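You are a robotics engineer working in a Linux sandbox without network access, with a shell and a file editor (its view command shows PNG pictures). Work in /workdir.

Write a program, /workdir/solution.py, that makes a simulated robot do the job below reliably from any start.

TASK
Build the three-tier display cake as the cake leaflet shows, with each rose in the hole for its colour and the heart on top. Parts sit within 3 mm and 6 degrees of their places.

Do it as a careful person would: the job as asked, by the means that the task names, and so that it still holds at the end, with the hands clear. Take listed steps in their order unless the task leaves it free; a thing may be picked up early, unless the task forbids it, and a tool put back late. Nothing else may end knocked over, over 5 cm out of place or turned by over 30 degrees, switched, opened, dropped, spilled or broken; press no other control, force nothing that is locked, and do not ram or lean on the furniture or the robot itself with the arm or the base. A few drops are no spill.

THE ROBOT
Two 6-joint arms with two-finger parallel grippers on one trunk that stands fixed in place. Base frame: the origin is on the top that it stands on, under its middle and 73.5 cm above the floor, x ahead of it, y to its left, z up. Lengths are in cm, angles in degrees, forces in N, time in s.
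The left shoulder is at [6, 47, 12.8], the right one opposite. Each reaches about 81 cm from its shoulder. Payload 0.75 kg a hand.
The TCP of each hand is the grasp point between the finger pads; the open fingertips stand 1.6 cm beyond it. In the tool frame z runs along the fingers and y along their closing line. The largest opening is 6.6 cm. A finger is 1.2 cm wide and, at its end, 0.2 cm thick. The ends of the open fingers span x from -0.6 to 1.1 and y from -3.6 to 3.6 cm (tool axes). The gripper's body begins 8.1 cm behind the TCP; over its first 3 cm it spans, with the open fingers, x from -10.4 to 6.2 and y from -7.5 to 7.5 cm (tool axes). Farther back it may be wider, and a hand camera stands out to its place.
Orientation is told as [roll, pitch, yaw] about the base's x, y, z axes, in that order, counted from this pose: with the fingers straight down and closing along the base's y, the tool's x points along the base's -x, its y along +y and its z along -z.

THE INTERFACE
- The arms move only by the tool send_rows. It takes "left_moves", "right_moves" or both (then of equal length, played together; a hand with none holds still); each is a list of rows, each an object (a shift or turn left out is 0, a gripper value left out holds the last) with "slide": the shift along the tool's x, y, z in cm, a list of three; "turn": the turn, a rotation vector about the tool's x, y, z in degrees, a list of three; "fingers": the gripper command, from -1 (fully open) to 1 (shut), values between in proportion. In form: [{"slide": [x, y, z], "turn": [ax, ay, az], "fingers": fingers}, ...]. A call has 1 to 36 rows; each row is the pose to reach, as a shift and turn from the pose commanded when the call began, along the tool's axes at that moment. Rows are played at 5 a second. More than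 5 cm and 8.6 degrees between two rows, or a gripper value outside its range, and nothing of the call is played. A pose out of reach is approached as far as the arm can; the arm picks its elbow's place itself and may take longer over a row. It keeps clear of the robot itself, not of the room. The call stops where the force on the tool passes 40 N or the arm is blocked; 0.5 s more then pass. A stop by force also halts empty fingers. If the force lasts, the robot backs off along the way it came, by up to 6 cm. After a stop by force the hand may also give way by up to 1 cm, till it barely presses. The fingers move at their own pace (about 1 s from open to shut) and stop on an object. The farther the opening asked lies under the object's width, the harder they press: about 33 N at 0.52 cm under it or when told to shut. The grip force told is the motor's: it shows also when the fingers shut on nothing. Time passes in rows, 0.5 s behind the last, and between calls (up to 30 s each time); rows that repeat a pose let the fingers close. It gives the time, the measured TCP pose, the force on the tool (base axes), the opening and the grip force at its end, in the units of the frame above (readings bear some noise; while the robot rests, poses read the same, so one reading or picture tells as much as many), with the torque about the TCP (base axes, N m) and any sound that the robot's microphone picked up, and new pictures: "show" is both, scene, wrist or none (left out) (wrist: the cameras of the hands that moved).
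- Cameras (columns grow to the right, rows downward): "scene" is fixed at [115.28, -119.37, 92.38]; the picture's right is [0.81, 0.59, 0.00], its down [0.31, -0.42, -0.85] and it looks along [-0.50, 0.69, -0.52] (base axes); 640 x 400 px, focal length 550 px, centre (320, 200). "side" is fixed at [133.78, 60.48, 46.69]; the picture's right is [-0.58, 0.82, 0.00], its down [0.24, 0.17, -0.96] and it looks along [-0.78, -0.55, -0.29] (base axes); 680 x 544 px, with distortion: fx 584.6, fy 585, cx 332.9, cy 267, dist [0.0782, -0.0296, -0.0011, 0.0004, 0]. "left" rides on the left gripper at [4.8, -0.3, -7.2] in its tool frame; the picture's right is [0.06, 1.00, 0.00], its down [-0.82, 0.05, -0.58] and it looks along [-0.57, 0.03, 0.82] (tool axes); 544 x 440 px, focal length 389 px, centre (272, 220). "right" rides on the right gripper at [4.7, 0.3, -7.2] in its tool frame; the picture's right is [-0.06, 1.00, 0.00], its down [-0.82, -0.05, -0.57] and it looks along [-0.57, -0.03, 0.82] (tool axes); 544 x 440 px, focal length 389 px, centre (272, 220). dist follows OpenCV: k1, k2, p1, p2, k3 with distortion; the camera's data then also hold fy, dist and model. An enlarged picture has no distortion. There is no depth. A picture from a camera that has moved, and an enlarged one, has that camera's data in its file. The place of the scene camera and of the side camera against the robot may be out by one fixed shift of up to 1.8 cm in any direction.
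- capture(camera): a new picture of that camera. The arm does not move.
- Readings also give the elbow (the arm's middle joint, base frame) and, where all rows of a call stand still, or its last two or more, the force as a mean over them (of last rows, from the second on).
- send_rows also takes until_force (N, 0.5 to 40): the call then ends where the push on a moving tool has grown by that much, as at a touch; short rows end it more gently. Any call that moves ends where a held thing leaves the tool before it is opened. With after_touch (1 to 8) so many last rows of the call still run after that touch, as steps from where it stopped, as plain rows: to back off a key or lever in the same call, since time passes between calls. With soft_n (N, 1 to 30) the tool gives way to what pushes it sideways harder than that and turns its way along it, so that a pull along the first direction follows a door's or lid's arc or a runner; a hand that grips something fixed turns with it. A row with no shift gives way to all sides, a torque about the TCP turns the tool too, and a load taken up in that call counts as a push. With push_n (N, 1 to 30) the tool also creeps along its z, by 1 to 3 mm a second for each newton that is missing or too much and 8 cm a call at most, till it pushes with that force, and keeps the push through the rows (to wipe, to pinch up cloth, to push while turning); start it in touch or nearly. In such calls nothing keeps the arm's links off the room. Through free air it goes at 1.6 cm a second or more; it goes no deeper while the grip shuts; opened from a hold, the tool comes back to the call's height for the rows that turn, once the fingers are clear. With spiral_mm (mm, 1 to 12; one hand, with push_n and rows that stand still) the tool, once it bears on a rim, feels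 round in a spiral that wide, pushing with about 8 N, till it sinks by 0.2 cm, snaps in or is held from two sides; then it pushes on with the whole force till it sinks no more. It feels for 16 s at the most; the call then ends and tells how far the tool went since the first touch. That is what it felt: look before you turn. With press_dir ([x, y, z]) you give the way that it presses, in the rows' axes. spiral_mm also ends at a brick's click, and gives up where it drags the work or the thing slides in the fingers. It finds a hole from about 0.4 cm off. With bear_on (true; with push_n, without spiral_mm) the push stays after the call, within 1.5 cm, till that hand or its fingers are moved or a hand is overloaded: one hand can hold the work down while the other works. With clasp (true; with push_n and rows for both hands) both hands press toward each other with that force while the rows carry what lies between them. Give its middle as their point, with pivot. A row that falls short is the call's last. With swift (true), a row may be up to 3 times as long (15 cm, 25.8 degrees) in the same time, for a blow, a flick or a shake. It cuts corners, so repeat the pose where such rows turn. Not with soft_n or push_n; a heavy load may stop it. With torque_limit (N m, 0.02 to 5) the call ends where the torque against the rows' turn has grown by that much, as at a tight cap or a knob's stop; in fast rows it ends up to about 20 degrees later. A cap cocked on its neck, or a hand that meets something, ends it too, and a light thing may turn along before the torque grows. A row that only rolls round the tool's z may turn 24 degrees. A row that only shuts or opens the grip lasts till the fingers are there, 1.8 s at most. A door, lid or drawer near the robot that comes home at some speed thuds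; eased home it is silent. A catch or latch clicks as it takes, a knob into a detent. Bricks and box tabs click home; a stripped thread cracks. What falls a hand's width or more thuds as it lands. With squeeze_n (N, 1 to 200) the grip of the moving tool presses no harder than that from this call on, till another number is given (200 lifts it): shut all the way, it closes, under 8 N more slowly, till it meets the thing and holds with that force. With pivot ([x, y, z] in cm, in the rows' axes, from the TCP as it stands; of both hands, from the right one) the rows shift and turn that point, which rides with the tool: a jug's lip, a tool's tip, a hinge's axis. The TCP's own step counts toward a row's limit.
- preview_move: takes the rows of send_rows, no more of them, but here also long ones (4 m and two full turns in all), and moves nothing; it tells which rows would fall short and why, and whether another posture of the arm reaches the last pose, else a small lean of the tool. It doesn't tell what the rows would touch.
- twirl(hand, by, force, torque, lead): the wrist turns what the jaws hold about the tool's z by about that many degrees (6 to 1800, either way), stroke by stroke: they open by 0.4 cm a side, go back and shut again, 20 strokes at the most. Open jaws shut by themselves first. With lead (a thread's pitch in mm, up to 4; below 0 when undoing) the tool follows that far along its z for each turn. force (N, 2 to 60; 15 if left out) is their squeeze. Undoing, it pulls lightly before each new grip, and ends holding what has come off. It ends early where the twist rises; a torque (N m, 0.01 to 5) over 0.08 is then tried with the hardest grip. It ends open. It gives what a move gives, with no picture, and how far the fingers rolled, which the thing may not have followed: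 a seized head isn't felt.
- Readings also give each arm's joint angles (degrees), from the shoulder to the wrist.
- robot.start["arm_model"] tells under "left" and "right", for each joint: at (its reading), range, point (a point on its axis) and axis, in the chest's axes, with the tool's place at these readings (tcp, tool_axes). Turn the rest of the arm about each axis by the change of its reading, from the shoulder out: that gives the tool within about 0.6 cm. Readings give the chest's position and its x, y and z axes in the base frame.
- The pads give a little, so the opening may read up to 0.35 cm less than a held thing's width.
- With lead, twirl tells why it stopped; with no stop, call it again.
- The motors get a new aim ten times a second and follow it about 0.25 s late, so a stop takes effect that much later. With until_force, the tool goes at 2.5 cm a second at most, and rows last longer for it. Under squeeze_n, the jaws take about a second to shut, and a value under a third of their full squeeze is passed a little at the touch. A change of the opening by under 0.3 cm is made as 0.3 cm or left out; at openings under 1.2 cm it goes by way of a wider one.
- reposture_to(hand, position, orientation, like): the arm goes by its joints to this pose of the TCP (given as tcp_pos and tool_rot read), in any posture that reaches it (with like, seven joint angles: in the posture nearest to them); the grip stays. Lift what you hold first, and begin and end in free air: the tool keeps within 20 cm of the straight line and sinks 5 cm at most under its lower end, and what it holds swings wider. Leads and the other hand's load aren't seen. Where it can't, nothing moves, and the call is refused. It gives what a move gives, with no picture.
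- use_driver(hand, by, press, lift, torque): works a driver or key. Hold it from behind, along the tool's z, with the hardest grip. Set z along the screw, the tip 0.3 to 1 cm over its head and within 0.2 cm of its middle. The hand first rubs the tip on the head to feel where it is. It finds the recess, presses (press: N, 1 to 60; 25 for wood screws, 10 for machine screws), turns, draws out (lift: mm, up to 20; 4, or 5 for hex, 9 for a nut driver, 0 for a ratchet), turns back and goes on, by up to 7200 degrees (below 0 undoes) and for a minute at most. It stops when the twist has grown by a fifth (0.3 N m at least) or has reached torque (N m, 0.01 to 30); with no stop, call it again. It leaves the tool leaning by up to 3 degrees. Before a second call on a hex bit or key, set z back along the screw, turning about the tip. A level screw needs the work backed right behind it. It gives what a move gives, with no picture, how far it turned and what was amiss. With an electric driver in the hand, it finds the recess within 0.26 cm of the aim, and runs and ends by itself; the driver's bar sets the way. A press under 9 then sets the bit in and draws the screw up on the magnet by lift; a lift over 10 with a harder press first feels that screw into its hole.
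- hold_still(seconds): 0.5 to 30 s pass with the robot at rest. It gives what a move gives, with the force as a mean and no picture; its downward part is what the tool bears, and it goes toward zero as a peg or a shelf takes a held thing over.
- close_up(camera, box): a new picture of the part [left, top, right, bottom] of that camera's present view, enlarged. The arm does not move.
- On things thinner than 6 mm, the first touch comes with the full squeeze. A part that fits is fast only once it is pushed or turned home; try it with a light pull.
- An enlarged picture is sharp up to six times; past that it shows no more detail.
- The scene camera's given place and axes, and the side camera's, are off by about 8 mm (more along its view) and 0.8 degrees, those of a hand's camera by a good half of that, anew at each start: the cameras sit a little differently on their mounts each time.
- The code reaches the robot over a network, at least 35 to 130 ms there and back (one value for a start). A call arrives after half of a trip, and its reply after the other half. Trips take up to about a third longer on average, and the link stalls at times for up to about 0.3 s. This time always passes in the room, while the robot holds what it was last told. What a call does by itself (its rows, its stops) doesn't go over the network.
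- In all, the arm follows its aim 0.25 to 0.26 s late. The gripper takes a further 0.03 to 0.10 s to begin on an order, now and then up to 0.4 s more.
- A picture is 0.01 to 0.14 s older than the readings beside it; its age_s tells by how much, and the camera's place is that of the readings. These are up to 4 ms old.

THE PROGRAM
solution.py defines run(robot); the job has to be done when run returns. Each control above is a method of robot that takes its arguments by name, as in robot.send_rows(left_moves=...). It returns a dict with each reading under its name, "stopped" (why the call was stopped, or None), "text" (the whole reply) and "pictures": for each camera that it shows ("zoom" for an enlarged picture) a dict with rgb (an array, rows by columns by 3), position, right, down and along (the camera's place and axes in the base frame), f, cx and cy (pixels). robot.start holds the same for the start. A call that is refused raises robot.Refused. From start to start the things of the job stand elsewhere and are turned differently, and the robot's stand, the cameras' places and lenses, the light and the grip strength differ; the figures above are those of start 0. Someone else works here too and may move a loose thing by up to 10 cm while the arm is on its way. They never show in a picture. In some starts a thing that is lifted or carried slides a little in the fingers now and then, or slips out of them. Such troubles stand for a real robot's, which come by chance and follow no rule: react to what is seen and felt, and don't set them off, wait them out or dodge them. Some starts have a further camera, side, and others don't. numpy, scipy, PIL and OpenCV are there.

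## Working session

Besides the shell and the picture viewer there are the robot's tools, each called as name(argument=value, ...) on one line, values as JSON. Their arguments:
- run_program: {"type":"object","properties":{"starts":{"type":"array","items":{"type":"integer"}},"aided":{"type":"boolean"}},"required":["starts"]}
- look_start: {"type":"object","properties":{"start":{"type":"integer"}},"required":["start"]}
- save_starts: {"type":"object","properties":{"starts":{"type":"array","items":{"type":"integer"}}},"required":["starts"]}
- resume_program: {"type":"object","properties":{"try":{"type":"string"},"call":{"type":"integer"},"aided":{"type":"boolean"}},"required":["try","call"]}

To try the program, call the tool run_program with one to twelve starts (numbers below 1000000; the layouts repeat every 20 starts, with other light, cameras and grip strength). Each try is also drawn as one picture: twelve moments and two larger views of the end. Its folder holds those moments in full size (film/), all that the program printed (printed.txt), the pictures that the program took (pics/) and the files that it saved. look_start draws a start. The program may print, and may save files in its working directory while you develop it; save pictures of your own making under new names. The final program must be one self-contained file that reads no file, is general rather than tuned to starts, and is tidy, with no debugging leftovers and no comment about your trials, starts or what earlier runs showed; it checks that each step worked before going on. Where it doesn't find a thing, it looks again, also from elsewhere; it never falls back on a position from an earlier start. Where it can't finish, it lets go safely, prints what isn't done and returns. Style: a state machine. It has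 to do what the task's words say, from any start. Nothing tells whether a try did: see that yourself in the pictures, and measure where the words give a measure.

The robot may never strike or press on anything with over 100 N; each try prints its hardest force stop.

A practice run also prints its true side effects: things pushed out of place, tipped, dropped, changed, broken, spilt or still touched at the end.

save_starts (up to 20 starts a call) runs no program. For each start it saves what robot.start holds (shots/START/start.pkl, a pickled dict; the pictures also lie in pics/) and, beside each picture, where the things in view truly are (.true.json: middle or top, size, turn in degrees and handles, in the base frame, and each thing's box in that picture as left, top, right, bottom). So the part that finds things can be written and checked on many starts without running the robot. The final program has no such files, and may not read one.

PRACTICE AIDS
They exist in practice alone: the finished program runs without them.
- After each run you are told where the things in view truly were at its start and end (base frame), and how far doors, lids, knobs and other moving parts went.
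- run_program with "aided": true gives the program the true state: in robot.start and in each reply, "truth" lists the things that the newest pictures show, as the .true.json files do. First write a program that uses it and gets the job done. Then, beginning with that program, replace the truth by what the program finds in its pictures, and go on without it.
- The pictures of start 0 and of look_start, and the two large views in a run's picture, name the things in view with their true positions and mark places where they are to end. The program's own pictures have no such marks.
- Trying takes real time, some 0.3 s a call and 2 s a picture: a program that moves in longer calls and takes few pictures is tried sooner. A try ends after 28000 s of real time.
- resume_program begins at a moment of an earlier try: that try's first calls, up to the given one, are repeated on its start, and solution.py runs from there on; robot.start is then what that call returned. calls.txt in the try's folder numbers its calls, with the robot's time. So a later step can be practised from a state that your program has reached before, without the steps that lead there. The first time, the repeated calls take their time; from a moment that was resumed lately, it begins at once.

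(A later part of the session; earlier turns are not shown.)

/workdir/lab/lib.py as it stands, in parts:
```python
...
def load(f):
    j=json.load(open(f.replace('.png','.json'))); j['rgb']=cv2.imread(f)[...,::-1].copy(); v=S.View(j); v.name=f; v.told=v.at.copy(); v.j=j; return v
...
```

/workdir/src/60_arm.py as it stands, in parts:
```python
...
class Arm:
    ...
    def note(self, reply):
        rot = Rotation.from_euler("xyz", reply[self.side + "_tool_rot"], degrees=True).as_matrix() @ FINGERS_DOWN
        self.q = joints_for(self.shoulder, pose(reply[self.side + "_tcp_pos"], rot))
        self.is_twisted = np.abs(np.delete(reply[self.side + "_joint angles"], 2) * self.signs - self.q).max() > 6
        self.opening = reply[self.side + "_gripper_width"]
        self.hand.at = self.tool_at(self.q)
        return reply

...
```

```bash
cd /workdir/lab && tail -2 /tmp/l20.txt | cut -c1-100; ls -la ../data | tail -30; (nohup python3 l2.py d23a 023_start221 023_start222 023_start223 023_start225 023_start226 023_start227 023_start228 023_start239 > /tmp/l23.txt 2>&1 &); grep -B7 -A1 "doesn't go in" ../runs/023*/trace.txt | grep -v "^--" | cut -c18-230 | grep -v MISSED | head -70
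```

```text
/workdir/runs/020_start142 362 pictures; held: {'middle': (3, 0.83, 0), 'pillar': (31, 0.82, 0), 're
1558.790828704834
-rw-r--r--  1 agent agent 35003940 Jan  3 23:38 d19a_1.bin
-rw-r--r--  1 agent agent   431086 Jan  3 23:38 d19a_1.idx
-rw-r--r--  1 agent agent 35056548 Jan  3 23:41 d19a_2.bin
-rw-r--r--  1 agent agent   463024 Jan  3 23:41 d19a_2.idx
-rw-r--r--  1 agent agent  6647010 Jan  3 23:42 d19a_3.bin
-rw-r--r--  1 agent agent    84206 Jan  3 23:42 d19a_3.idx
-rw-r--r--  1 agent agent 35063341 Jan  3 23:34 d19b_0.bin
-rw-r--r--  1 agent agent   452928 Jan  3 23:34 d19b_0.idx
-rw-r--r--  1 agent agent 35106619 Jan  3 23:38 d19b_1.bin
-rw-r--r--  1 agent agent   456935 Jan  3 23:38 d19b_1.idx
-rw-r--r--  1 agent agent 22430268 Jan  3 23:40 d19b_2.bin
-rw-r--r--  1 agent agent   255469 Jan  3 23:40 d19b_2.idx
-rw-r--r--  1 agent agent 23598167 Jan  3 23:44 d19h_0.bin
-rw-r--r--  1 agent agent   336543 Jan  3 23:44 d19h_0.idx
-rw-r--r--  1 agent agent 35007495 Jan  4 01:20 d20a_0.bin
-rw-r--r--  1 agent agent   459473 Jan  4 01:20 d20a_0.idx
-rw-r--r--  1 agent agent 35079917 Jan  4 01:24 d20a_1.bin
-rw-r--r--  1 agent agent   462696 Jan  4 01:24 d20a_1.idx
-rw-r--r--  1 agent agent 35119532 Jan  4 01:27 d20a_2.bin
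-rw-r--r--  1 agent agent   457696 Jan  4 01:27 d20a_2.idx
-rw-r--r--  1 agent agent 35092548 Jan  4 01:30 d20a_3.bin
-rw-r--r--  1 agent agent   410589 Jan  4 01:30 d20a_3.idx
-rw-r--r--  1 agent agent 35078380 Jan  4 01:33 d20a_4.bin
-rw-r--r--  1 agent agent   397231 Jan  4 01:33 d20a_4.idx
-rw-r--r--  1 agent agent 35060630 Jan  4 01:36 d20a_5.bin
-rw-r--r--  1 agent agent   397946 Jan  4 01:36 d20a_5.idx
-rw-r--r--  1 agent agent 35005818 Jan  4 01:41 d20a_6.bin
-rw-r--r--  1 agent agent   431414 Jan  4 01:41 d20a_6.idx
-rw-r--r--  1 agent agent 12888111 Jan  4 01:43 d20a_7.bin
-rw-r--r--  1 agent agent   182935 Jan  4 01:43 d20a_7.idx
221/trace.txt-[304 t429 cpu89] carry
221/trace.txt-[306 t436 cpu89] watch
221/trace.txt-   look [307, 308] r fit 0.62 hand 0.02/0.0 | part a 0.74 d[-0.01  0.01  0.02] 1 | to target [0.07 0.21 3.62] tilt 1.3
221/trace.txt-[308 t436 cpu90] align
221/trace.txt-   look [313, 314] r fit 0.60 hand 0.03/0.0 | part a 0.73 d[-0.03 -0.03 -0.01] 1 | to target [-0.03  0.01  2.  ] tilt 1.2
221/trace.txt-[314 t441 cpu90] insert
221/trace.txt-   look [317, 318] r fit 0.61 hand 0.06/0.2 | part a 0.69 d[-0.06 -0.03  0.1 ] 2 | to target [0.21 0.25 1.6 ] tilt 1.1
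221/trace.txt:The pink rose doesn't go in.
221/trace.txt-[319 t450 cpu91] carry
223/trace.txt-   look [243, 244] r fit 0.61 hand 0.01/0.1 | part a 0.68 d[0.22 0.29 0.01] 6 | to target [0.33 0.43 2.92] tilt 7.2
223/trace.txt-   look [248, 249] r fit 0.66 hand 0.04/0.1 | part a 0.70 d[0.   0.01 0.01] 0 | to target [-0.96 -0.78  1.73] tilt 0.7
223/trace.txt-[249 t355 cpu78] insert
223/trace.txt-   look [252, 253] r fit 0.61 hand 0.08/0.2 | part a 0.65 d[-0.28 -0.18  0.15] 6 | to target [-0.99 -0.79  1.6 ] tilt 4.9
223/trace.txt:The pink rose doesn't go in.
223/trace.txt-[254 t362 cpu78] carry
225/trace.txt-[229 t339 cpu72] watch
225/trace.txt-   look [230, 231] r fit 0.71 hand 0.06/0.1 | part a 0.68 d[ 0.07  0.05 -0.06] 0 | to target [-0.02  0.12  3.66] tilt 0.5
225/trace.txt-[231 t339 cpu73] align
225/trace.txt-   look [238, 239] r fit 0.66 hand 0.04/0.0 | part a 0.60 d[-0.05 -0.01  0.05] 1 | to target [-0.08 -0.08  1.92] tilt 0.9
225/trace.txt-   look [245, 246] r fit 0.68 hand 0.03/0.1 | part a 0.64 d[0.03 0.02 0.02] 0 | to target [-0.02  0.06  1.94] tilt 1.4
225/trace.txt-[246 t354 cpu74] insert
225/trace.txt-   look [249, 250] r fit 0.65 hand 0.05/0.0 | part a 0.56 d[-0.09  0.05 -0.01] 2 | to target [0.   0.11 1.33] tilt 1.9
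225/trace.txt:The pink rose doesn't go in.
225/trace.txt-[251 t360 cpu75] carry
225/trace.txt-   look [678, 679, 680] l fit 0.56 hand 0.14/0.1 r fit 0.63 hand 0.02/0.2 | part a 0.61 d[ 0.02  0.03 -0.17] 13 | to target [-0.13  0.03  2.48] tilt 0.7 yaw 12.7
225/trace.txt-[680 t935 cpu160] align
225/trace.txt-   look [689, 690, 691] l fit 0.48 hand 0.09/0.1 r fit 0.60 hand 0.01/0.1 | part a 0.58 d[-0.    0.03  0.13] 1 | to target [-0.3   0.26  0.9 ] tilt 0.5 yaw 0.8
225/trace.txt-   look [696, 697, 698] l fit 0.44 hand 0.13/0.3 r fit 0.61 hand 0.01/0.1 | part a 0.59 d[-0.04  0.07  0.02] 1 | to target [-0.52  0.51  0.79] tilt 0.4 yaw -0.1
225/trace.txt-[698 t954 cpu162] insert
225/trace.txt-   look [702, 703, 704] l fit 0.47 hand 0.09/0.3 r fit 0.59 hand 0.08/0.2 | part a 0.59 d[ 0.09 -0.1   0.03] 1 | to target [-0.09 -0.24  0.66] tilt 2.3 yaw -0.5
225/trace.txt:The top tier doesn't go in.
225/trace.txt-[705 t963 cpu163] carry
228/trace.txt-[163 t238 cpu52] watch
228/trace.txt-   look [164, 165] r fit 0.69 hand 0.03/0.1 | part a 0.73 d[-0.04  0.01  0.01] 0 | to target [-0.49 -0.01  3.59] tilt 0.4
228/trace.txt-[165 t238 cpu53] align
228/trace.txt-   look [169, 170] r fit 0.75 hand 0.04/0.1 | part a 0.60 d[-0.05  0.03  0.01] 2 | to target [-0.02  0.03  2.13] tilt 0.7
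228/trace.txt-[170 t242 cpu53] insert
228/trace.txt-   look [173, 174] r fit 0.75 hand 0.05/0.1 | part a 0.51 d[-0.    0.1   0.43] 2 | to target [0.22 0.11 1.62] tilt 2.3
228/trace.txt:The red rose doesn't go in.
228/trace.txt-[175 t248 cpu54] carry
239/trace.txt-[421 t585 cpu118] carry
239/trace.txt-[422 t590 cpu118] watch
239/trace.txt-   look [423, 424] r fit 0.64 hand 0.03/0.2 | part a 0.72 d[-0.04 -0.    0.03] 0 | to target [-0.1   0.18  3.54] tilt 0.6
239/trace.txt-[424 t590 cpu119] align
239/trace.txt-   look [429, 430] r fit 0.62 hand 0.02/0.2 | part a 0.71 d[-0.03 -0.04 -0.02] 1 | to target [-0.04 -0.04  2.  ] tilt 1.6
239/trace.txt-[430 t596 cpu120] insert
239/trace.txt-   look [433, 434] r fit 0.61 hand 0.02/0.1 | part a 0.67 d[ 0.02 -0.02  0.54] 0 | to target [0.14 0.11 1.59] tilt 0.7
239/trace.txt:The pink rose doesn't go in.
239/trace.txt-[435 t605 cpu120] carry
239/trace.txt-[436 t606 cpu120] watch
239/trace.txt-   look [437, 438] r fit 0.63 hand 0.01/0.2 | part a 0.67 d[0.01 0.02 0.1 ] 1 | to target [0.14 0.01 3.52] tilt 0.6
239/trace.txt-[438 t606 cpu121] align
239/trace.txt-   look [443, 444] r fit 0.58 hand 0.02/0.1 | part a 0.65 d[-0.04 -0.03 -0.01] 1 | to target [-0.07 -0.02  0.99] tilt 1.4
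239/trace.txt-[444 t612 cpu122] insert
239/trace.txt-   look [447, 448] r fit 0.64 hand 0.02/0.1 | part a 0.65 d[0.09 0.02 0.51] 2 | to target [0.03 0.18 0.58] tilt 1.8
239/trace.txt:The pink rose doesn't go in.
239/trace.txt-[449 t620 cpu123] carry
```

```bash
cd /workdir/lab && sed -n '/^\[214 /,/^\[285 /p' ../runs/023_start223/trace.txt | grep -v MISSED | cut -c1-170 | sed -n 8,42p; cat mv.py; python3 mv.py 023_start223 226 275 | cut -c1-210
```

```text
   look [227, 228] r fit 0.61 hand 0.04/0.1 | part a 0.72 d[0.12 0.14 0.02] 2 | in hand [-0.01 -0.02 -0.04  0.23 -1.69 -0.45] w 2.44
[228 t331 cpu76] choose
[228 t331 cpu76] carry
[230 t338 cpu76] watch
   look [231, 232] r fit 0.59 hand 0.02/0.1 | part a 0.63 d[-0.   -0.03  0.  ] 1 | to target [-0.19  0.09  3.27] tilt 0.6
[232 t338 cpu77] align
   look [243, 244] r fit 0.61 hand 0.01/0.1 | part a 0.68 d[0.22 0.29 0.01] 6 | to target [0.33 0.43 2.92] tilt 7.2
   look [248, 249] r fit 0.66 hand 0.04/0.1 | part a 0.70 d[0.   0.01 0.01] 0 | to target [-0.96 -0.78  1.73] tilt 0.7
[249 t355 cpu78] insert
   look [252, 253] r fit 0.61 hand 0.08/0.2 | part a 0.65 d[-0.28 -0.18  0.15] 6 | to target [-0.99 -0.79  1.6 ] tilt 4.9
The pink rose doesn't go in.
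[254 t362 cpu78] carry
[255 t363 cpu79] watch
   look [256, 257] r fit 0.55 hand 0.04/0.1 | part a 0.64 d[-0.03  0.07 -0.02] 2 | to target [-0.11 -0.29  2.43] tilt 2.0
[257 t363 cpu79] align
   look [267, 268] r fit 0.43 hand 0.02/0.0 | part a 0.68 d[ 0.07  0.13 -0.  ] 3 | to target [0.06 0.08 1.85] tilt 2.8
   look [279, 280] r fit 0.57 hand 0.04/0.1 | part a 0.69 d[-0.04 -0.05  0.02] 1 | to target [-0.37 -0.27  1.84] tilt 1.2
   look [291, 292] r fit 0.47 hand 0.01/0.1 | part a 0.64 d[-0.2  -0.12  0.09] 4 | to target [-0.3  -0.28  1.59] tilt 3.7
   look [299, 300] r fit 0.38 hand 0.03/0.1 | part a 0.66 d[-0.02  0.02 -0.01] 0 | to target [-0.05  0.02  2.07] tilt 1.9
[300 t407 cpu81] insert
   look [302, 303] r fit 0.73 hand 0.04/0.1 | part a 0.71 d[0.03 0.01 0.04] 1 | to target [-0.02 -0.04  0.53] tilt 1.3
   look [305, 306] r fit 0.75 hand 0.04/0.1 | part a 0.67 d[0.05 0.03 0.01] 1 | to target [0.03 0.   0.22] tilt 1.8
[306 t410 cpu82] release
[307 t413 cpu82] withdraw
   look [309, 310] r fit 0.68 hand 0.04/0.0 | part a 0.79 d[ 0.12 -0.09 -0.09] 1 | to place [ 0.16 -0.09  0.13] tilt 1.7
The pink rose sits in its place.
[311 t417 cpu83] choose RESUME 311
The right arm takes a red rose to the cake.
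[311 t417 cpu85] approach red [ 46.62 -35.99   1.69] axis [ 0.1  -0.02  1.  ] tool z [ 0.27  0.77 -0.57] y [-0.92  0.39  0.09] -> [60.62 -6.01  5.36] safety 1.90 w 2.6
   look [314, 315] r fit 0.44 hand 0.03/0.1 | part a 0.74 d[0.26 0.01 0.09] 5
[315 t425 cpu86] take
   look [318, 319] r fit 0.45 hand 0.09/0.1 | part a 0.72 d[-0.    0.02 -0.02] 0
[324 t438 cpu87] lift
   look [326, 327] r fit 0.45 hand 0.02/0.1 | part a 0.70 d[0.09 0.01 0.08] 1 | in hand [-0.12 -0.01  0.13  0.44 -0.32 -0.57] w 2.44
[327 t440 cpu88] choose
from lib import *
from see import rundir
run=rundir(sys.argv[1]); M=pickle.load(open(run+'/moves.pkl','rb'))
for m in M:
    if int(sys.argv[2])<=m['n']<=int(sys.argv[3]): print(m['n'],m['state'],'q',m['q'].round(1),'step',(m['end']-m['q0']).round(1),'err',(m['q']-m['end']).round(1),'q-aim',(m['q']-m['aim']).round(1),'off',m['off'][:3])
226 lift q [  1.9  49.5  55.3  55.1  72.9 -94.1] step [ 0.  -3.1 -2.  -1.4  2.8  4.5] err [-0.   0.2  0.3  0.   0.1 -0.3] q-aim [ 0.   2.   1.4 -0.2 -0.2 -0.7] off [-0.14  0.   -0.4 ]
230 carry q [39.4 58.5 30.2  0.2 36.7 -0.1] step [ 37.2   9.4 -25.9 -54.6 -35.8  94.1] err [ 0.3 -0.3  0.9 -0.2 -0.4 -0.2] q-aim [ 0.   0.3  2.1 -0.  -0.3 -0.5] off [-0.28  0.22 -0.2 ]
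233 align q [39.4 58.7 34.4 -0.8 33.   0.6] step [ 0.   0.   2.4 -0.6 -2.6  0.4] err [ 0.   0.1  1.8 -0.4 -1.2  0.3] q-aim [ 0.2  1.2  2.6 -0.2 -1.2 -0.1] off [-0.11 -0.15 -1.33]
234 align q [39.4 58.9 30.5 -1.2 35.6  1.5] step [ 0.   0.  -2.1  0.   1.3  0.4] err [-0.   0.2 -1.8 -0.4  1.3  0.6] q-aim [ 0.1  1.3  0.4 -0.5  0.5  0.2] off [ 0.15 -0.03  0.82]
235 align q [39.4 59.3 31.4 -0.6 35.4  1.5] step [ 0.   0.   1.3  0.5 -0.9  0. ] err [-0.   0.5 -0.5  0.1  0.7 -0.1] q-aim [ 0.1  1.6  0.2 -0.2  0.7  0. ] off [-0.04 -0.02 -0.38]
236 align q [39.4 59.4 30.3 -0.5 35.5  0.7] step [ 0.   0.  -0.4  0.   0.  -0.7] err [ 0.   0.  -0.7  0.1  0.1 -0.1] q-aim [0.2 1.1 0.6 0.  0.2 0.3] off [0.07 0.11 0.5 ]
237 align q [39.3 59.5 31.3 -0.3 35.  -0.3] step [ 0.   0.   0.6  0.   0.  -0.4] err [-0.1  0.2  0.4  0.2 -0.4 -0.6] q-aim [ 0.1  1.3  0.7  0.1 -0.3 -0.2] off [ 0.04 -0.06 -0.45]
238 align q [39.3 59.6 30.8 -0.3 35.5  1.3] step [ 0.   0.  -0.9  0.   0.9  1.1] err [ 0.   0.1  0.4 -0.  -0.4  0.5] q-aim [ 0.1  1.2  1.6 -0.1 -0.5  0.1] off [ 0.    0.   -0.27]
239 align q [39.3 59.5 31.1 -0.1 35.3  1. ] step [ 0.   0.  -0.5  0.   0.5  0. ] err [-0.  -0.1  0.8  0.2 -0.7 -0.2] q-aim [ 0.1  1.   2.2  0.1 -0.9 -0.2] off [-0.02 -0.01 -0.29]
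240 align q [39.3 59.5 30.9 -0.1 35.5  1. ] step [ 0.   0.  -0.5  0.   0.5  0. ] err [-0.   0.1  0.3  0.  -0.3 -0. ] q-aim [ 0.1  1.2  2.  -0.1 -0.7  0. ] off [-0.01 -0.02 -0.3 ]
241 align q [39.3 59.5 31.1 -0.2 35.5  1.1] step [ 0.   0.  -0.5  0.   0.4  0. ] err [ 0.  -0.1  0.7 -0.  -0.4  0.1] q-aim [ 0.2  1.1  2.5 -0.1 -1.   0.1] off [-0.07 -0.01 -0.36]
242 align q [39.3 59.4 29.5  0.1 36.2  0. ] step [ 0.   0.  -0.4  0.   0.  -0.8] err [-0.  -0.1 -1.3  0.3  0.7 -0.3] q-aim [0.1 1.  0.7 0.2 0.2 0.1] off [0.07 0.09 0.92]
245 align q [39.3 59.4 28.2 -0.5 43.8  0.1] step [ 0.   0.  -1.4 -0.5  7.6  0. ] err [ 0.1  0.   0.1 -0.1 -0.   0. ] q-aim [ 0.2  1.2  1.6  0.  -0.7  0. ] off [-0.06  0.03 -0.16]
246 align q [39.3 59.3 28.8 -0.6 43.4  0.5] step [ 0.   0.   0.  -0.3  0.   0.4] err [-0.  -0.2  0.6  0.2 -0.4  0. ] q-aim [ 0.1  1.   1.7  0.3 -0.9 -0.3] off [-0.04  0.01 -0.13]
247 align q [39.3 59.2 28.8 -0.6 43.2 -0.3] step [ 0.   0.   0.   0.  -0.3 -0.8] err [-0.  -0.1 -0.1  0.1  0.1 -0. ] q-aim [ 0.1  1.1  1.1  0.  -0.2  0.3] off [ 0.01 -0.02  0.09]
250 insert q [39.3 60.6 27.1 -0.3 42.6 -0.5] step [ 0.   1.1  0.   0.  -1.3  0. ] err [ 0.   0.3 -1.7  0.3  0.7 -0.2] q-aim [ 0.1  0.8 -0.6  0.3  0.4 -0.2] off [0.1  0.2  0.81]
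251 insert q [39.3 60.5 27.  -0.7 43.4  0. ] step [ 0.   0.   0.9 -0.4  0.   0.6] err [-0.  -0.1 -1.  -0.   0.9 -0.1] q-aim [ 0.1  1.2 -0.3  0.1  0.7 -0.4] off [ 0.04 -0.01  0.69]
254 insert q [39.2 59.9 23.  -0.6 48.  -0.2] step [-0.  -0.5 -3.1 -0.   3.6  0.1] err [-0.  -0.1 -0.8  0.1  1.  -0.3] q-aim [ 0.1  1.7  0.7  0.1  0.4 -0.4] off [-0.04 -0.08  0.58]
255 carry q [39.5 60.3 27.6 -2.5 39.5  0.8] step [ 0.4  0.4  3.3 -1.7 -8.4  0.6] err [-0.1  0.   1.3 -0.2 -0.1  0.4] q-aim [-0.3  0.6  2.  -0.1 -0.3  0.1] off [-0.02 -0.31 -1.01]
258 align q [39.5 60.3 28.5 -2.  38.   0. ] step [ 0.   0.   1.3  0.5 -2.3 -0.8] err [ 0.  -0.  -0.5 -0.   0.8  0.1] q-aim [ 0.   1.2  0.6 -0.2  0.6  0.4] off [-0.06 -0.04  0.16]
259 align q [39.5 60.4 29.2 -1.6 37.3 -0.8] step [ 0.   0.   0.5  0.  -0.8 -0.4] err [-0.   0.1  0.2  0.4  0.1 -0.4] q-aim [ 0.   1.4  1.1  0.3  0.3 -0. ] off [-0.09 -0.01 -0.4 ]
260 align q [39.5 60.1 27.5 -1.7 37.9 -1.3] step [ 0.   0.  -0.5  0.   0.  -0.4] err [ 0.  -0.3 -1.2 -0.1  0.6 -0.1] q-aim [ 0.   0.9  0.6 -0.2  0.6  0.2] off [0.1  0.07 1.16]
261 align q [39.5 60.5 29.2 -1.6 36.9 -1.3] step [ 0.   0.   1.7  0.  -0.9  0. ] err [ 0.   0.3 -0.1  0.1 -0.  -0. ] q-aim [ 0.   1.6  0.5  0.   0.1 -0. ] off [-0.01  0.03 -0.37]
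262 align q [39.5 60.3 27.8 -1.5 38.1 -1.2] step [ 0.   0.  -0.7  0.   0.6  0. ] err [ 0.  -0.2 -0.7  0.2  0.5  0.1] q-aim [0.  1.  0.7 0.1 0.3 0.1] off [-0.02  0.07  0.65]
263 align q [39.5 60.4 30.4 -1.4 36.2 -1.3] step [ 0.   0.   1.1 -0.4 -0.9  0. ] err [-0.   0.1  1.4  0.4 -1.1 -0.1] q-aim [ 0.   1.3  1.7  0.5 -0.7 -0.1] off [-0.11  0.01 -0.98]
264 align q [39.5 60.3 28.7 -1.5 38.1 -1.3] step [ 0.   0.  -1.7 -0.3  1.3  0. ] err [ 0.  -0.1  0.   0.2  0.6  0.1] q-aim [0.  1.2 1.6 0.4 0.2 0. ] off [-0.13 -0.05 -0.11]
265 align q [39.5 60.4 29.1 -2.1 37.1 -1.2] step [ 0.   0.   0.  -0.3 -0.6  0. ] err [ 0.   0.1  0.4 -0.3 -0.3  0.1] q-aim [ 0.   1.4  1.6 -0.1 -0.1  0. ] off [ 0.03 -0.05 -0.36]
266 align q [39.5 60.4 28.8 -1.6 37.4 -1.4] step [ 0.   0.  -0.5  0.3  0.4  0. ] err [-0.  -0.   0.3  0.2 -0.1 -0.2] q-aim [-0.   1.2  1.9  0.1 -0.4 -0.3] off [-0.02 -0.03 -0.15]
269 align q [39.5 60.1 27.3 -1.3 40.5 -1.5] step [ 0.   0.  -1.2  0.   2.8  0. ] err [ 0.  -0.4 -0.3  0.3  0.4 -0.1] q-aim [ 0.   0.9  1.3  0.4  0.1 -0.1] off [-0.06  0.07  0.62]
270 align q [39.5 60.4 28.  -2.1 39.6 -1.4] step [ 0.   0.   1.1 -0.6 -0.8  0. ] err [ 0.   0.4 -0.3 -0.2 -0.1  0.1] q-aim [ 0.   1.6  0.4 -0.   0.1  0.1] off [ 0.09  0.02 -0.18]
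271 align q [39.5 60.4 28.4 -1.8 39.1 -1.4] step [0.  0.  0.  0.3 0.  0. ] err [-0.   0.   0.4 -0.1 -0.5 -0.1] q-aim [ 0.   1.3  1.4 -0.2 -0.5 -0.1] off [ 0.04 -0.01 -0.2 ]
272 align q [39.5 60.4 27.5 -2.  39.9 -1.2] step [ 0.   0.  -0.9  0.   1.1  0. ] err [ 0.  -0.  -0.1 -0.1 -0.3  0.2] q-aim [ 0.1  1.2  1.3 -0.1 -0.5  0.2] off [0.05 0.08 0.23]
273 align q [39.5 60.3 27.7 -1.7 40.3 -1.3] step [0.  0.  0.4 0.  0.  0. ] err [-0.  -0.1 -0.2  0.2  0.4 -0.1] q-aim [-0.   1.1  0.4  0.2  0.3 -0.1] off [-0.05 -0.02  0.18]
274 align q [39.5 60.1 27.1 -1.2 41.2 -2.3] step [ 0.   0.   0.   0.   0.  -0.4] err [-0.  -0.2 -0.6  0.5  0.9 -0.6] q-aim [-0.   1.1  0.3  0.5  0.7 -0.3] off [-0.11  0.02  0.42]
275 align q [39.5 60.1 29.1 -1.5 39.1 -2.1] step [ 0.   0.   1.1 -0.4 -1.4  0. ] err [ 0.   0.   0.8  0.2 -0.6  0.2] q-aim [ 0.   1.3  1.3  0.4 -0.6  0.1] off [-0.06  0.03 -0.5 ]
```

```bash
cd /workdir && cat src/00_head.py && sed -n '/^class Thing/,$p' src/10_shapes.py
```

```text
"""Builds the three-tier display cake as its leaflet shows.

Lengths are in cm and angles in degrees, unless a name says otherwise.  A pose is a 4 x 4 matrix.
"""
import base64
import collections
import dataclasses
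import functools
import itertools
import zlib

import cv2
import numpy as np
from numpy.lib.stride_tricks import sliding_window_view
from scipy.optimize import linear_sum_assignment
from scipy.spatial import ConvexHull
from scipy.spatial.distance import cdist
from scipy.spatial.transform import Rotation

cv2.setNumThreads(1)
UP = np.array([0.0, 0.0, 1.0])
RANDOM = np.random.default_rng(0)


# ---------------------------------------------------------------------------------------------- poses

def unit(v):
    v = np.asarray(v, float)
    return v / np.maximum(np.linalg.norm(v, axis=-1, keepdims=True), 1e-12)


def length(v):
    return np.linalg.norm(v, axis=-1)


def angle_between(a, b):
    return np.degrees(np.arccos(np.clip(np.sum(unit(a) * unit(b), -1), -1, 1)))


def wrap(angle, period=360.0):
    return (angle + period / 2) % period - period / 2


def bearing(v):
    v = np.asarray(v)
    return np.degrees(np.arctan2(v[..., 1], v[..., 0]))


def heading(angle):
    a = np.radians(angle)
    return np.stack([np.cos(a), np.sin(a), 0 * a], -1)


def spin(axis, angle):
    """Rotation matrices about the x, y or z axis (0, 1, 2)."""
    a = np.radians(angle)
    i, j = (axis + 1) % 3, (axis + 2) % 3
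    m = np.zeros(np.shape(a) + (3, 3))
    m[..., axis, axis] = 1
    m[..., i, i] = m[..., j, j] = np.cos(a)
    m[..., j, i] = np.sin(a)
    m[..., i, j] = -np.sin(a)
    return m


def turn(rotvec):
    return Rotation.from_rotvec(rotvec, degrees=True).as_matrix()


def turn_of(rot):
    return Rotation.from_matrix(rot).as_rotvec(degrees=True)


def turn_onto(a, b):
    """The shortest rotation that takes direction a to direction b."""
    axis = np.cross(unit(a), unit(b))
    if length(axis) < 1e-9:
        axis = np.cross(a, [0.6, 0.8, 0.1])
    return turn(unit(axis) * angle_between(a, b))


def pose(position=(0, 0, 0), rot=np.eye(3)):
    position, rot = np.asarray(position, float), np.asarray(rot, float)
    m = np.zeros(np.broadcast_shapes(position.shape[:-1], rot.shape[:-2]) + (4, 4))
    m[..., :3, :3], m[..., :3, 3], m[..., 3, 3] = rot, position, 1
    return m


def inverse(m):
    rot = np.swapaxes(m[..., :3, :3], -1, -2)
    return pose(-np.einsum("...ij,...j->...i", rot, m[..., :3, 3]), rot)


def apply(m, points):
    """Points (n, 3) or one point, moved by one pose or by each of several."""
    points = np.asarray(points, float)
    if points.ndim == 1:
        return m[..., :3, :3] @ points + m[..., :3, 3]
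    return points @ np.swapaxes(m[..., :3, :3], -1, -2) + m[..., None, :3, 3]


def nudged(m, step, about=None):
    """The pose shifted by step[:3] and turned by step[3:] about a point (base axes)."""
    about = m[:3, 3] if about is None else about
    rot = turn(step[3:])
    return pose(about + step[:3] + rot @ (m[:3, 3] - about), rot @ m[:3, :3])


def gap(a, b, about=None):
    """The step that nudged() needs to take pose a to pose b."""
    about = a[:3, 3] if about is None else about
    move = b @ inverse(a)
    return np.r_[apply(move, about) - about, turn_of(move[:3, :3])]


def raised(m, shift):
    m = np.array(m)
    m[..., :3, 3] += shift
    return m


def spread(shift, angle):
    """The covariance of a step, from the deviations of its shift and its turn (one number or three for each)."""
    return np.diag(np.r_[np.broadcast_to(shift, 3), np.broadcast_to(angle, 3)] ** 2.0)


def lever(arm):
    """Changes a step about one point into the same step about the point that lies `arm` away."""
    m = np.eye(6)
    m[:3, 3:] = np.radians(np.cross(np.eye(3), arm)).T
    return m


def steps_between(a, b):
    """The steps from each of some poses to each of others, about their own origins."""
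    return np.hstack([b[:, :3, 3] - a[:, :3, 3], turn_of(b[:, :3, :3] @ np.swapaxes(a[:, :3, :3], 1, 2))])
class Thing:
    """Something at a pose, which may ride on a bearer.

    `offset` is its pose in the bearer's axes, and `doubt` the covariance of a step (as in nudged) about its middle.
    """

    def __init__(self, at, doubt=None, bearer=None):
        self.bearer, self.doubt = bearer, doubt
        self.at = at

    @property
    def at(self):
        return self.bearer.at @ self.offset if self.bearer else self.offset

    @at.setter
    def at(self, at):
        self.offset = inverse(self.bearer.at) @ at if self.bearer else at

    @property
    def middle(self):
        return self.at[:3, 3]

    def ride_on(self, bearer):
        at, self.bearer = self.at, bearer
        self.at = at

    def chain(self):
        """The thing itself and all that bears it."""
        return [self] + (self.bearer.chain() if self.bearer else [])


class Body(Thing):
    """A thing with the shape of its kind.  `seat` is its place in the cake, once it is there."""

    def __init__(self, kind, at, doubt=None, bearer=None):
        super().__init__(at, doubt, bearer)
        self.kind, self.shape = kind, SHAPES[kind]
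        self.radius, self.labels = self.shape.radius, self.shape.labels
        self.seat, self.failures = None, collections.Counter()

    @property
    def middle(self):
        return apply(self.at, self.shape.middle)

    @property
    def axis(self):
        return self.at[:3, 2]

    def is_held(self):
        return bool(self.bearer and not self.seat)

    def leave_seat(self):
        self.seat = None
        self.ride_on(None)

    def cast(self, origin, rays):
        far, label = np.full(len(rays), np.inf), np.full(len(rays), NOTHING)
        to_middle = self.middle - origin
        near = to_middle @ to_middle - (rays @ to_middle) ** 2 < (1.05 * self.shape.radius) ** 2
        if near.any():
            at = self.at
            far[near], label[near] = self.shape.cast((origin - at[:3, 3]) @ at[:3, :3], rays[near] @ at[:3, :3])
        return far, label

    def distance(self, points, within=np.inf):
        at = self.at
        return self.shape.distance((points - at[:3, 3]) @ at[:3, :3], within)


class Cloud:
    """Balls (x, y, z, radius) that cover an arm.  Like a body, it can hide things and be in the way."""

    kind, labels = "arm", [FINGER]

    def __init__(self, balls):
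        self.centres, self.radii = balls[:, :3], balls[:, 3]
        self.middle = (self.centres.min(0) + self.centres.max(0)) / 2
        self.radius = (length(self.centres - self.middle) + self.radii).max()

    def cast(self, origin, rays):
        far = np.full(len(rays), np.inf)
        for centre, radius in zip(self.centres - origin, self.radii):
            along = rays @ centre
            inside = radius ** 2 - centre @ centre + along ** 2
            hit = (inside > 0) & (along > radius)
            far[hit] = np.minimum(far[hit], along[hit] - np.sqrt(inside[hit]))
        return far, np.where(np.isfinite(far), FINGER, NOTHING)

    def distance(self, points, within=np.inf):
        flat = points.reshape(-1, 3)
        return (cdist(flat, self.centres) - self.radii).min(1).reshape(points.shape[:-1])


def cast_all(bodies, origin, rays):
    """For each ray the distance, the label and the index of the first body that it meets."""
    far, label, index = np.full(len(rays), np.inf), np.full(len(rays), NOTHING), np.full(len(rays), -1)
    for i, body in enumerate(bodies):
        t, name = body.cast(origin, rays)
        hit = t < far
        far[hit], label[hit], index[hit] = t[hit], name[hit], i
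    return far, label, index
```

```bash
cd /workdir/lab && cat > slips.py <<'E'
from lib import *
import re
n=0
for run in sorted(glob.glob('/workdir/runs/*/log.pkl')):
    L=pickle.load(open(run,'rb')); r=run.split('/')[-2]
    if r<'017' or not isinstance(L,list) or 'n' not in L[0]: continue
    try: M=pickle.load(open(run.replace('log','moves'),'rb'))
    except Exception: M=[]
    tr=open(run.replace('log.pkl','trace.txt')).read() if os.path.exists(run.replace('log.pkl','trace.txt')) else ''
    lifts=[int(x) for x in re.findall(r'\[(\d+) t\d+ cpu\d+\] lift',tr)]; n+=len(lifts)
    app=re.findall(r'\[(\d+) t\d+ cpu\d+\] approach (\w+)',tr); st=re.findall(r'\[(\d+) t\d+ cpu\d+\] (\w+)',tr)
    for d in L:
        if d.get('stopped') and 'left the tool' in d['stopped']:
            side='left' if 'left hand' in d['stopped'] else 'right'; l=max([x for x in lifts if x<d['n']],default=0); d0=[x for x in L if x['n']==l][0]
            print(r,d['n'],[k for i,k in app if int(i)<d['n']][-1:],[k for i,k in st if int(i)<d['n']][-1:],'since grip %.1fs'%(d['time_s']-d0['time_s']),'moved',np.subtract(d[side+'_tcp_pos'],d0[side+'_tcp_pos']),d.get('sound'))
print(n,'lifts')
E
python3 slips.py
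```

```text
017_start30 455 ['pillar'] ['insert'] since grip 116.9s moved [12.83 34.74 15.52] None
018_start114 460 ['pillar'] ['survey'] since grip 101.6s moved [-15.16   5.88   9.66] None
020_start142 178 ['heart'] ['lift'] since grip 2.5s moved [-0.04  0.03  3.74] None
020_start142 342 ['heart'] ['take'] since grip 45.9s moved [ 28.09 -35.18 -24.06] None
023_start225 651 ['top'] ['carry'] since grip 6.3s moved [-3.25 -4.71 11.03] None
542 lifts
```

```bash
cd /workdir && cat src/40_search.py; sed -n '/^\[637 /,/^\[680 /p' runs/023_start225/trace.txt | cut -c1-200
```

```text
# ---------------------------------------------------------------------------------------------- finding things

def evenly_round(count):
    """Directions spread evenly over the sphere."""
    z = 1 - (2 * np.arange(count) + 1) / count
    return heading(137.5 * np.arange(count)) * np.sqrt(1 - z * z)[:, None] + z[:, None] * UP


SIGHT_LINES = evenly_round(120)
INNER_PROBES, OUTER_PROBES = 30, 14
SEARCH_AREA = np.array([(12, -65, 0.2), (82, 65, 32)])


@functools.cache
def probes_of(kind):
    """For each line of sight some points on the shape with their labels, then some points just beside it."""
    shape, random, size = SHAPES[kind], np.random.default_rng(0), 56
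    across = np.linspace(-1.25, 1.25, size) * shape.radius
    grid = np.stack([*np.meshgrid(across, across), np.zeros((size, size))], -1).reshape(-1, 3)
    points, labels = [], []
    for sight in SIGHT_LINES:
        eye, plane = shape.middle + 60 * sight, shape.middle + grid @ turn_onto(UP, sight).T
        rays = unit(plane - eye)
        far, label = shape.cast(eye, rays)
        hits = np.flatnonzero(label >= 0)
        odds = np.bincount(label[hits])[label[hits]] ** -0.6
        inner = random.choice(hits, INNER_PROBES, replace=False, p=odds / odds.sum())
        beside = cv2.distanceTransform((label < 0).reshape(size, size).astype(np.uint8), cv2.DIST_L2, 3).ravel()
        outer = random.choice(np.flatnonzero((beside > 1.5) & (beside < 4)), OUTER_PROBES, replace=False)
        points.append(np.vstack([eye + rays[inner] * far[inner, None], plane[outer]]))
        labels.append(label[inner])
    return np.array(points, np.float32), np.array(labels)


class Evidence:
    """What a view shows beyond the bodies that are known."""

    def __init__(self, view, bodies):
        self.view, self.shape = view, view.chances.shape[:2]
        self.rays = view.rays(np.indices(self.shape)[::-1].reshape(2, -1).T * 2 + 0.5)
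        self.far, self.loose = np.full(len(self.rays), np.inf), view.chances.reshape(-1, LABEL_COUNT).copy()
        for body in view.screens() + list(bodies):
            self.explain(body)

    def explain(self, body):
        if self.view.may_show(body):
            far = body.cast(self.view.eye, self.rays)[0]
            self.far = np.minimum(self.far, far)
            covered = cv2.dilate(np.isfinite(far).reshape(self.shape).astype(np.uint8), np.ones((5, 5)))
            self.loose[np.ix_(np.flatnonzero(covered), body.labels)] = 0

    def choose(self, kind):
        """Prepares what each pixel says for and against a thing of this kind."""
        labels = np.arange(LABEL_COUNT)
        own = np.isin(labels, SHAPES[kind].labels)
        self.support = self.loose @ own.astype(np.float32)
        self.sign = self.loose @ (own & (labels != STEM)).astype(np.float32)  # all roses have the same stem
        chances = self.view.chances.reshape(-1, LABEL_COUNT)
        self.against = chances @ (~own & ((labels < PILLAR) | (labels == LEAFLET))).astype(np.float32)
        self.against += 0.3 * chances @ (~own & (labels >= PILLAR) & (labels < FINGER)).astype(np.float32)

    def cells(self, points):
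        """The cells that show points, and whether the points can be seen there."""
        column, row = np.moveaxis((self.view.project(points) + 0.5) // 2, -1, 0)
        inside = (column >= 0) & (column < self.shape[1]) & (row >= 0) & (row < self.shape[0])
        cells = np.where(inside, row * self.shape[1] + column, 0).astype(int)
        return cells, inside & (length(points - self.view.eye) < self.far[cells] + 0.3)

    def votes(self, points):
        cells, seen = self.cells(points)
        return seen * (self.sign[cells] - 0.7 * self.against[cells])

    def scores(self, kind, poses):
        """How well a thing at each of the poses fits the view (up to 1), and the share of it that is in sight."""
        points, labels = probes_of(kind)
        sight = ((apply(inverse(poses), self.view.eye) - SHAPES[kind].middle) @ SIGHT_LINES.T).argmax(1)
        cells, seen = self.cells(apply(poses, points[sight]))
        inner, outer, n = cells[:, :INNER_PROBES], cells[:, INNER_PROBES:], INNER_PROBES
        fit = (self.support[inner] + self.loose[inner, labels[sight]]) / 2 - self.against[inner]
        telling = np.minimum(self.support[inner] + self.against[inner], 1)
        excess = (seen[:, n:] * self.support[outer]).mean(1)
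        return (seen[:, :n] * fit).mean(1) - 0.5 * excess, (seen[:, :n] * telling).mean(1)


class Search:
    """Looks through views for things that the known bodies don't explain.  `hints` are spots worth a closer look."""

    def __init__(self, views, bodies):
        self.views, self.bodies, self.hints = views, list(bodies), []
        self.evidence = [Evidence(view, bodies) for view in views]
        self.random = np.random.default_rng(len(bodies))

    def scores(self, kind, poses):
        return np.sum([evidence.scores(kind, poses) for evidence in self.evidence], 0)

    def seeds(self, kind, area):
        """A few points on which the views agree that they belong to such a thing."""
        points = [np.zeros((0, 3))]
        for evidence in self.evidence:
            cells = np.flatnonzero(evidence.sign > 0.6)
            rays = evidence.rays[self.random.choice(cells, min(len(cells), 150), replace=False)]
            along = evidence.view.eye + rays[:, None] * np.arange(5, 220, 0.5)[:, None]
            points.append(along[((along > area[0]) & (along < area[1])).all(2)])
        points = np.vstack(points)
        votes = sum(evidence.votes(points) for evidence in self.evidence) - 0.01 * points[:, 2]
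        for _ in range(4):
            if len(points) and votes.max() > 0.5:
                seed = points[votes.argmax()]
                votes[length(points - seed) < 0.7 * SHAPES[kind].radius] = 0
                yield seed

    def best_pose(self, kind, seed):
        """The pose through a point that fits best, by a random search that narrows."""
        random, shape, count = self.random, SHAPES[kind], 900
        tilts = np.choose(random.integers(4, size=count), [0, 90, *np.degrees(np.arccos(random.uniform(-1, 1, (2, count))))])
        tilts = tilts if kind in SMALL_PARTS else np.abs(random.normal(0, 7, count))
        rot = spin(2, random.uniform(0, 360, count)) @ spin(1, tilts) @ spin(2, random.uniform(0, 360, count))
        anchors = random.choice(probes_of(kind)[0][:, :INNER_PROBES].reshape(-1, 3), count)
        poses = pose(seed, rot) @ pose(-anchors)
        for size in (1, 0.8, 0.6, 0.45, 0.3, 0.2, 0.12, 0):
            score = self.scores(kind, poses)[0] - np.maximum(-0.2 - apply(poses, shape.corners[::5])[..., 2].min(1), 0)
            best = poses[np.argsort(-score)[:20]]
            steps = random.normal(0, size * np.r_[[0.13 * shape.radius] * 3, [14 if kind in SMALL_PARTS else 4] * 2, 20], (240, 6))
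            moves = pose(shape.middle + steps[:, :3], turn(steps[:, 3:])) @ pose(-shape.middle)
            poses = np.vstack([best, np.tile(best, (12, 1, 1)) @ moves])
        return poses[0]

    def refine(self, kind, at):
        """The body near a pose, fitted to the edges.  A tier is tried at several turns."""
        trials = []
        for angle in (0,) if kind in SMALL_PARTS else range(0, 120, 20):
            body = Body(kind, at @ pose(rot=spin(2, angle)), spread(1.5, 25))
            outlines = adjust(self.views, [body], [body], (14, 9, 6, 4), self.bodies)
            trials.append((agreement(outlines), len(trials), body))
        return max(trials)[2]

    def likely_poses(self, kind, area):
        """The two likeliest poses of a further thing of a kind."""
        for evidence in self.evidence:
            evidence.choose(kind)
        poses = [self.best_pose(kind, seed) for seed in self.seeds(kind, area)]
        return sorted(poses, key=lambda at: -self.scores(kind, at[None])[0, 0])[:2]

    def find(self, kind):
        """The likeliest further thing of a kind, or None."""
        for at in self.likely_poses(kind, SEARCH_AREA):
            body = self.refine(kind, at)
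            score, sight = self.scores(kind, np.array([at, body.at])).mean(1)
            if score > max(0.9, 0.35 * sight):
                self.bodies.append(body)
                for evidence in self.evidence:
                    evidence.explain(body)
                return body
            if score > 0.4 and all(length(hint - body.middle) > 6 for hint in self.hints):
                self.hints.append(body.middle)
        return None
[637 t883 cpu154] choose RESUME 637
The left arm takes a top tier to the cake.
[637 t883 cpu154] approach top [66.66 22.5   4.16] axis [0.25 0.04 0.97] tool z [ 0.18 -0.71 -0.68] y [ 0.87  0.44 -0.24] -> [43.77 -2.17 20.12] safety 2.00 w 1.7
   look [639, 640] l fit 0.53 hand 0.04/0.3 | part a 0.74 d[ 0.04 -0.09  0.11] 1
[640 t886 cpu154] take
   look [642, 643] l fit 0.57 hand 0.05/0.2 | part a 0.75 d[ 0.   -0.01 -0.  ] 0
[646 t894 cpu155] lift
   look [649, 650] l fit 0.57 hand 0.12/0.3 | part a 0.66 d[ 0.03 -0.08  0.09] 0 | in hand [-0.1  -0.   -0.14 -0.04 -0.19 -0.07] w 1.70
[650 t898 cpu155] choose
[650 t898 cpu155] carry
   STOP 651 stopped in row 6 (left hand): the held thing left the tool; the commanded pose is now the measured one
In state carry: the left arm: stopped in row 6 (left hand): the held thing left the tool; the commanded pose is now the measured one
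[651 t901 cpu155] recover
The top tier has to be found anew.
   look [655, 656] l fit 0.64 hand 0.05/0.1
[656 t903 cpu156] choose
[656 t903 cpu156] survey
   look [657]
   look [659] l fit 0.54 hand 0.04/0.1
   look [661] l fit 0.57 hand 0.03/0.1
Not found: nothing
[662 t911 cpu158] choose RESUME 662
The left arm takes a top tier to the cake.
[662 t911 cpu158] approach top [67.8  18.73  3.93] axis [ 0.23 -0.15  0.96] tool z [ 0.53 -0.2  -0.82] y [0.42 0.91 0.05] -> [43.74 -2.14 20.12] safety 2.00 w 1.7
   look [664, 665] l fit 0.66 hand 0.03/0.0 | part a 0.72 d[-0.    0.01 -0.02] 1
[665 t914 cpu158] take
   look [667, 668] l fit 0.63 hand 0.04/0.0 | part a 0.70 d[-0.   -0.05 -0.02] 1
[670 t920 cpu159] lift
   look [673, 674] l fit 0.48 hand 0.10/0.2 | part a 0.61 d[-0.04  0.02 -0.02] 1 | to target [ 23.34  21.44 -16.03] tilt 16.1 yaw -47.3 | in hand [ 0.04  0.01 -0.06 -0.32 -0.31 -0.48] w 1.70
[674 t924 cpu159] choose
[674 t924 cpu159] carry
[676 t932 cpu159] watch
   look [678, 679, 680] l fit 0.56 hand 0.14/0.1 r fit 0.63 hand 0.02/0.2 | part a 0.61 d[ 0.02  0.03 -0.17] 13 | to target [-0.13  0.03  2.48] tilt 0.7 yaw 12.7
[680 t935 cpu160] align
```

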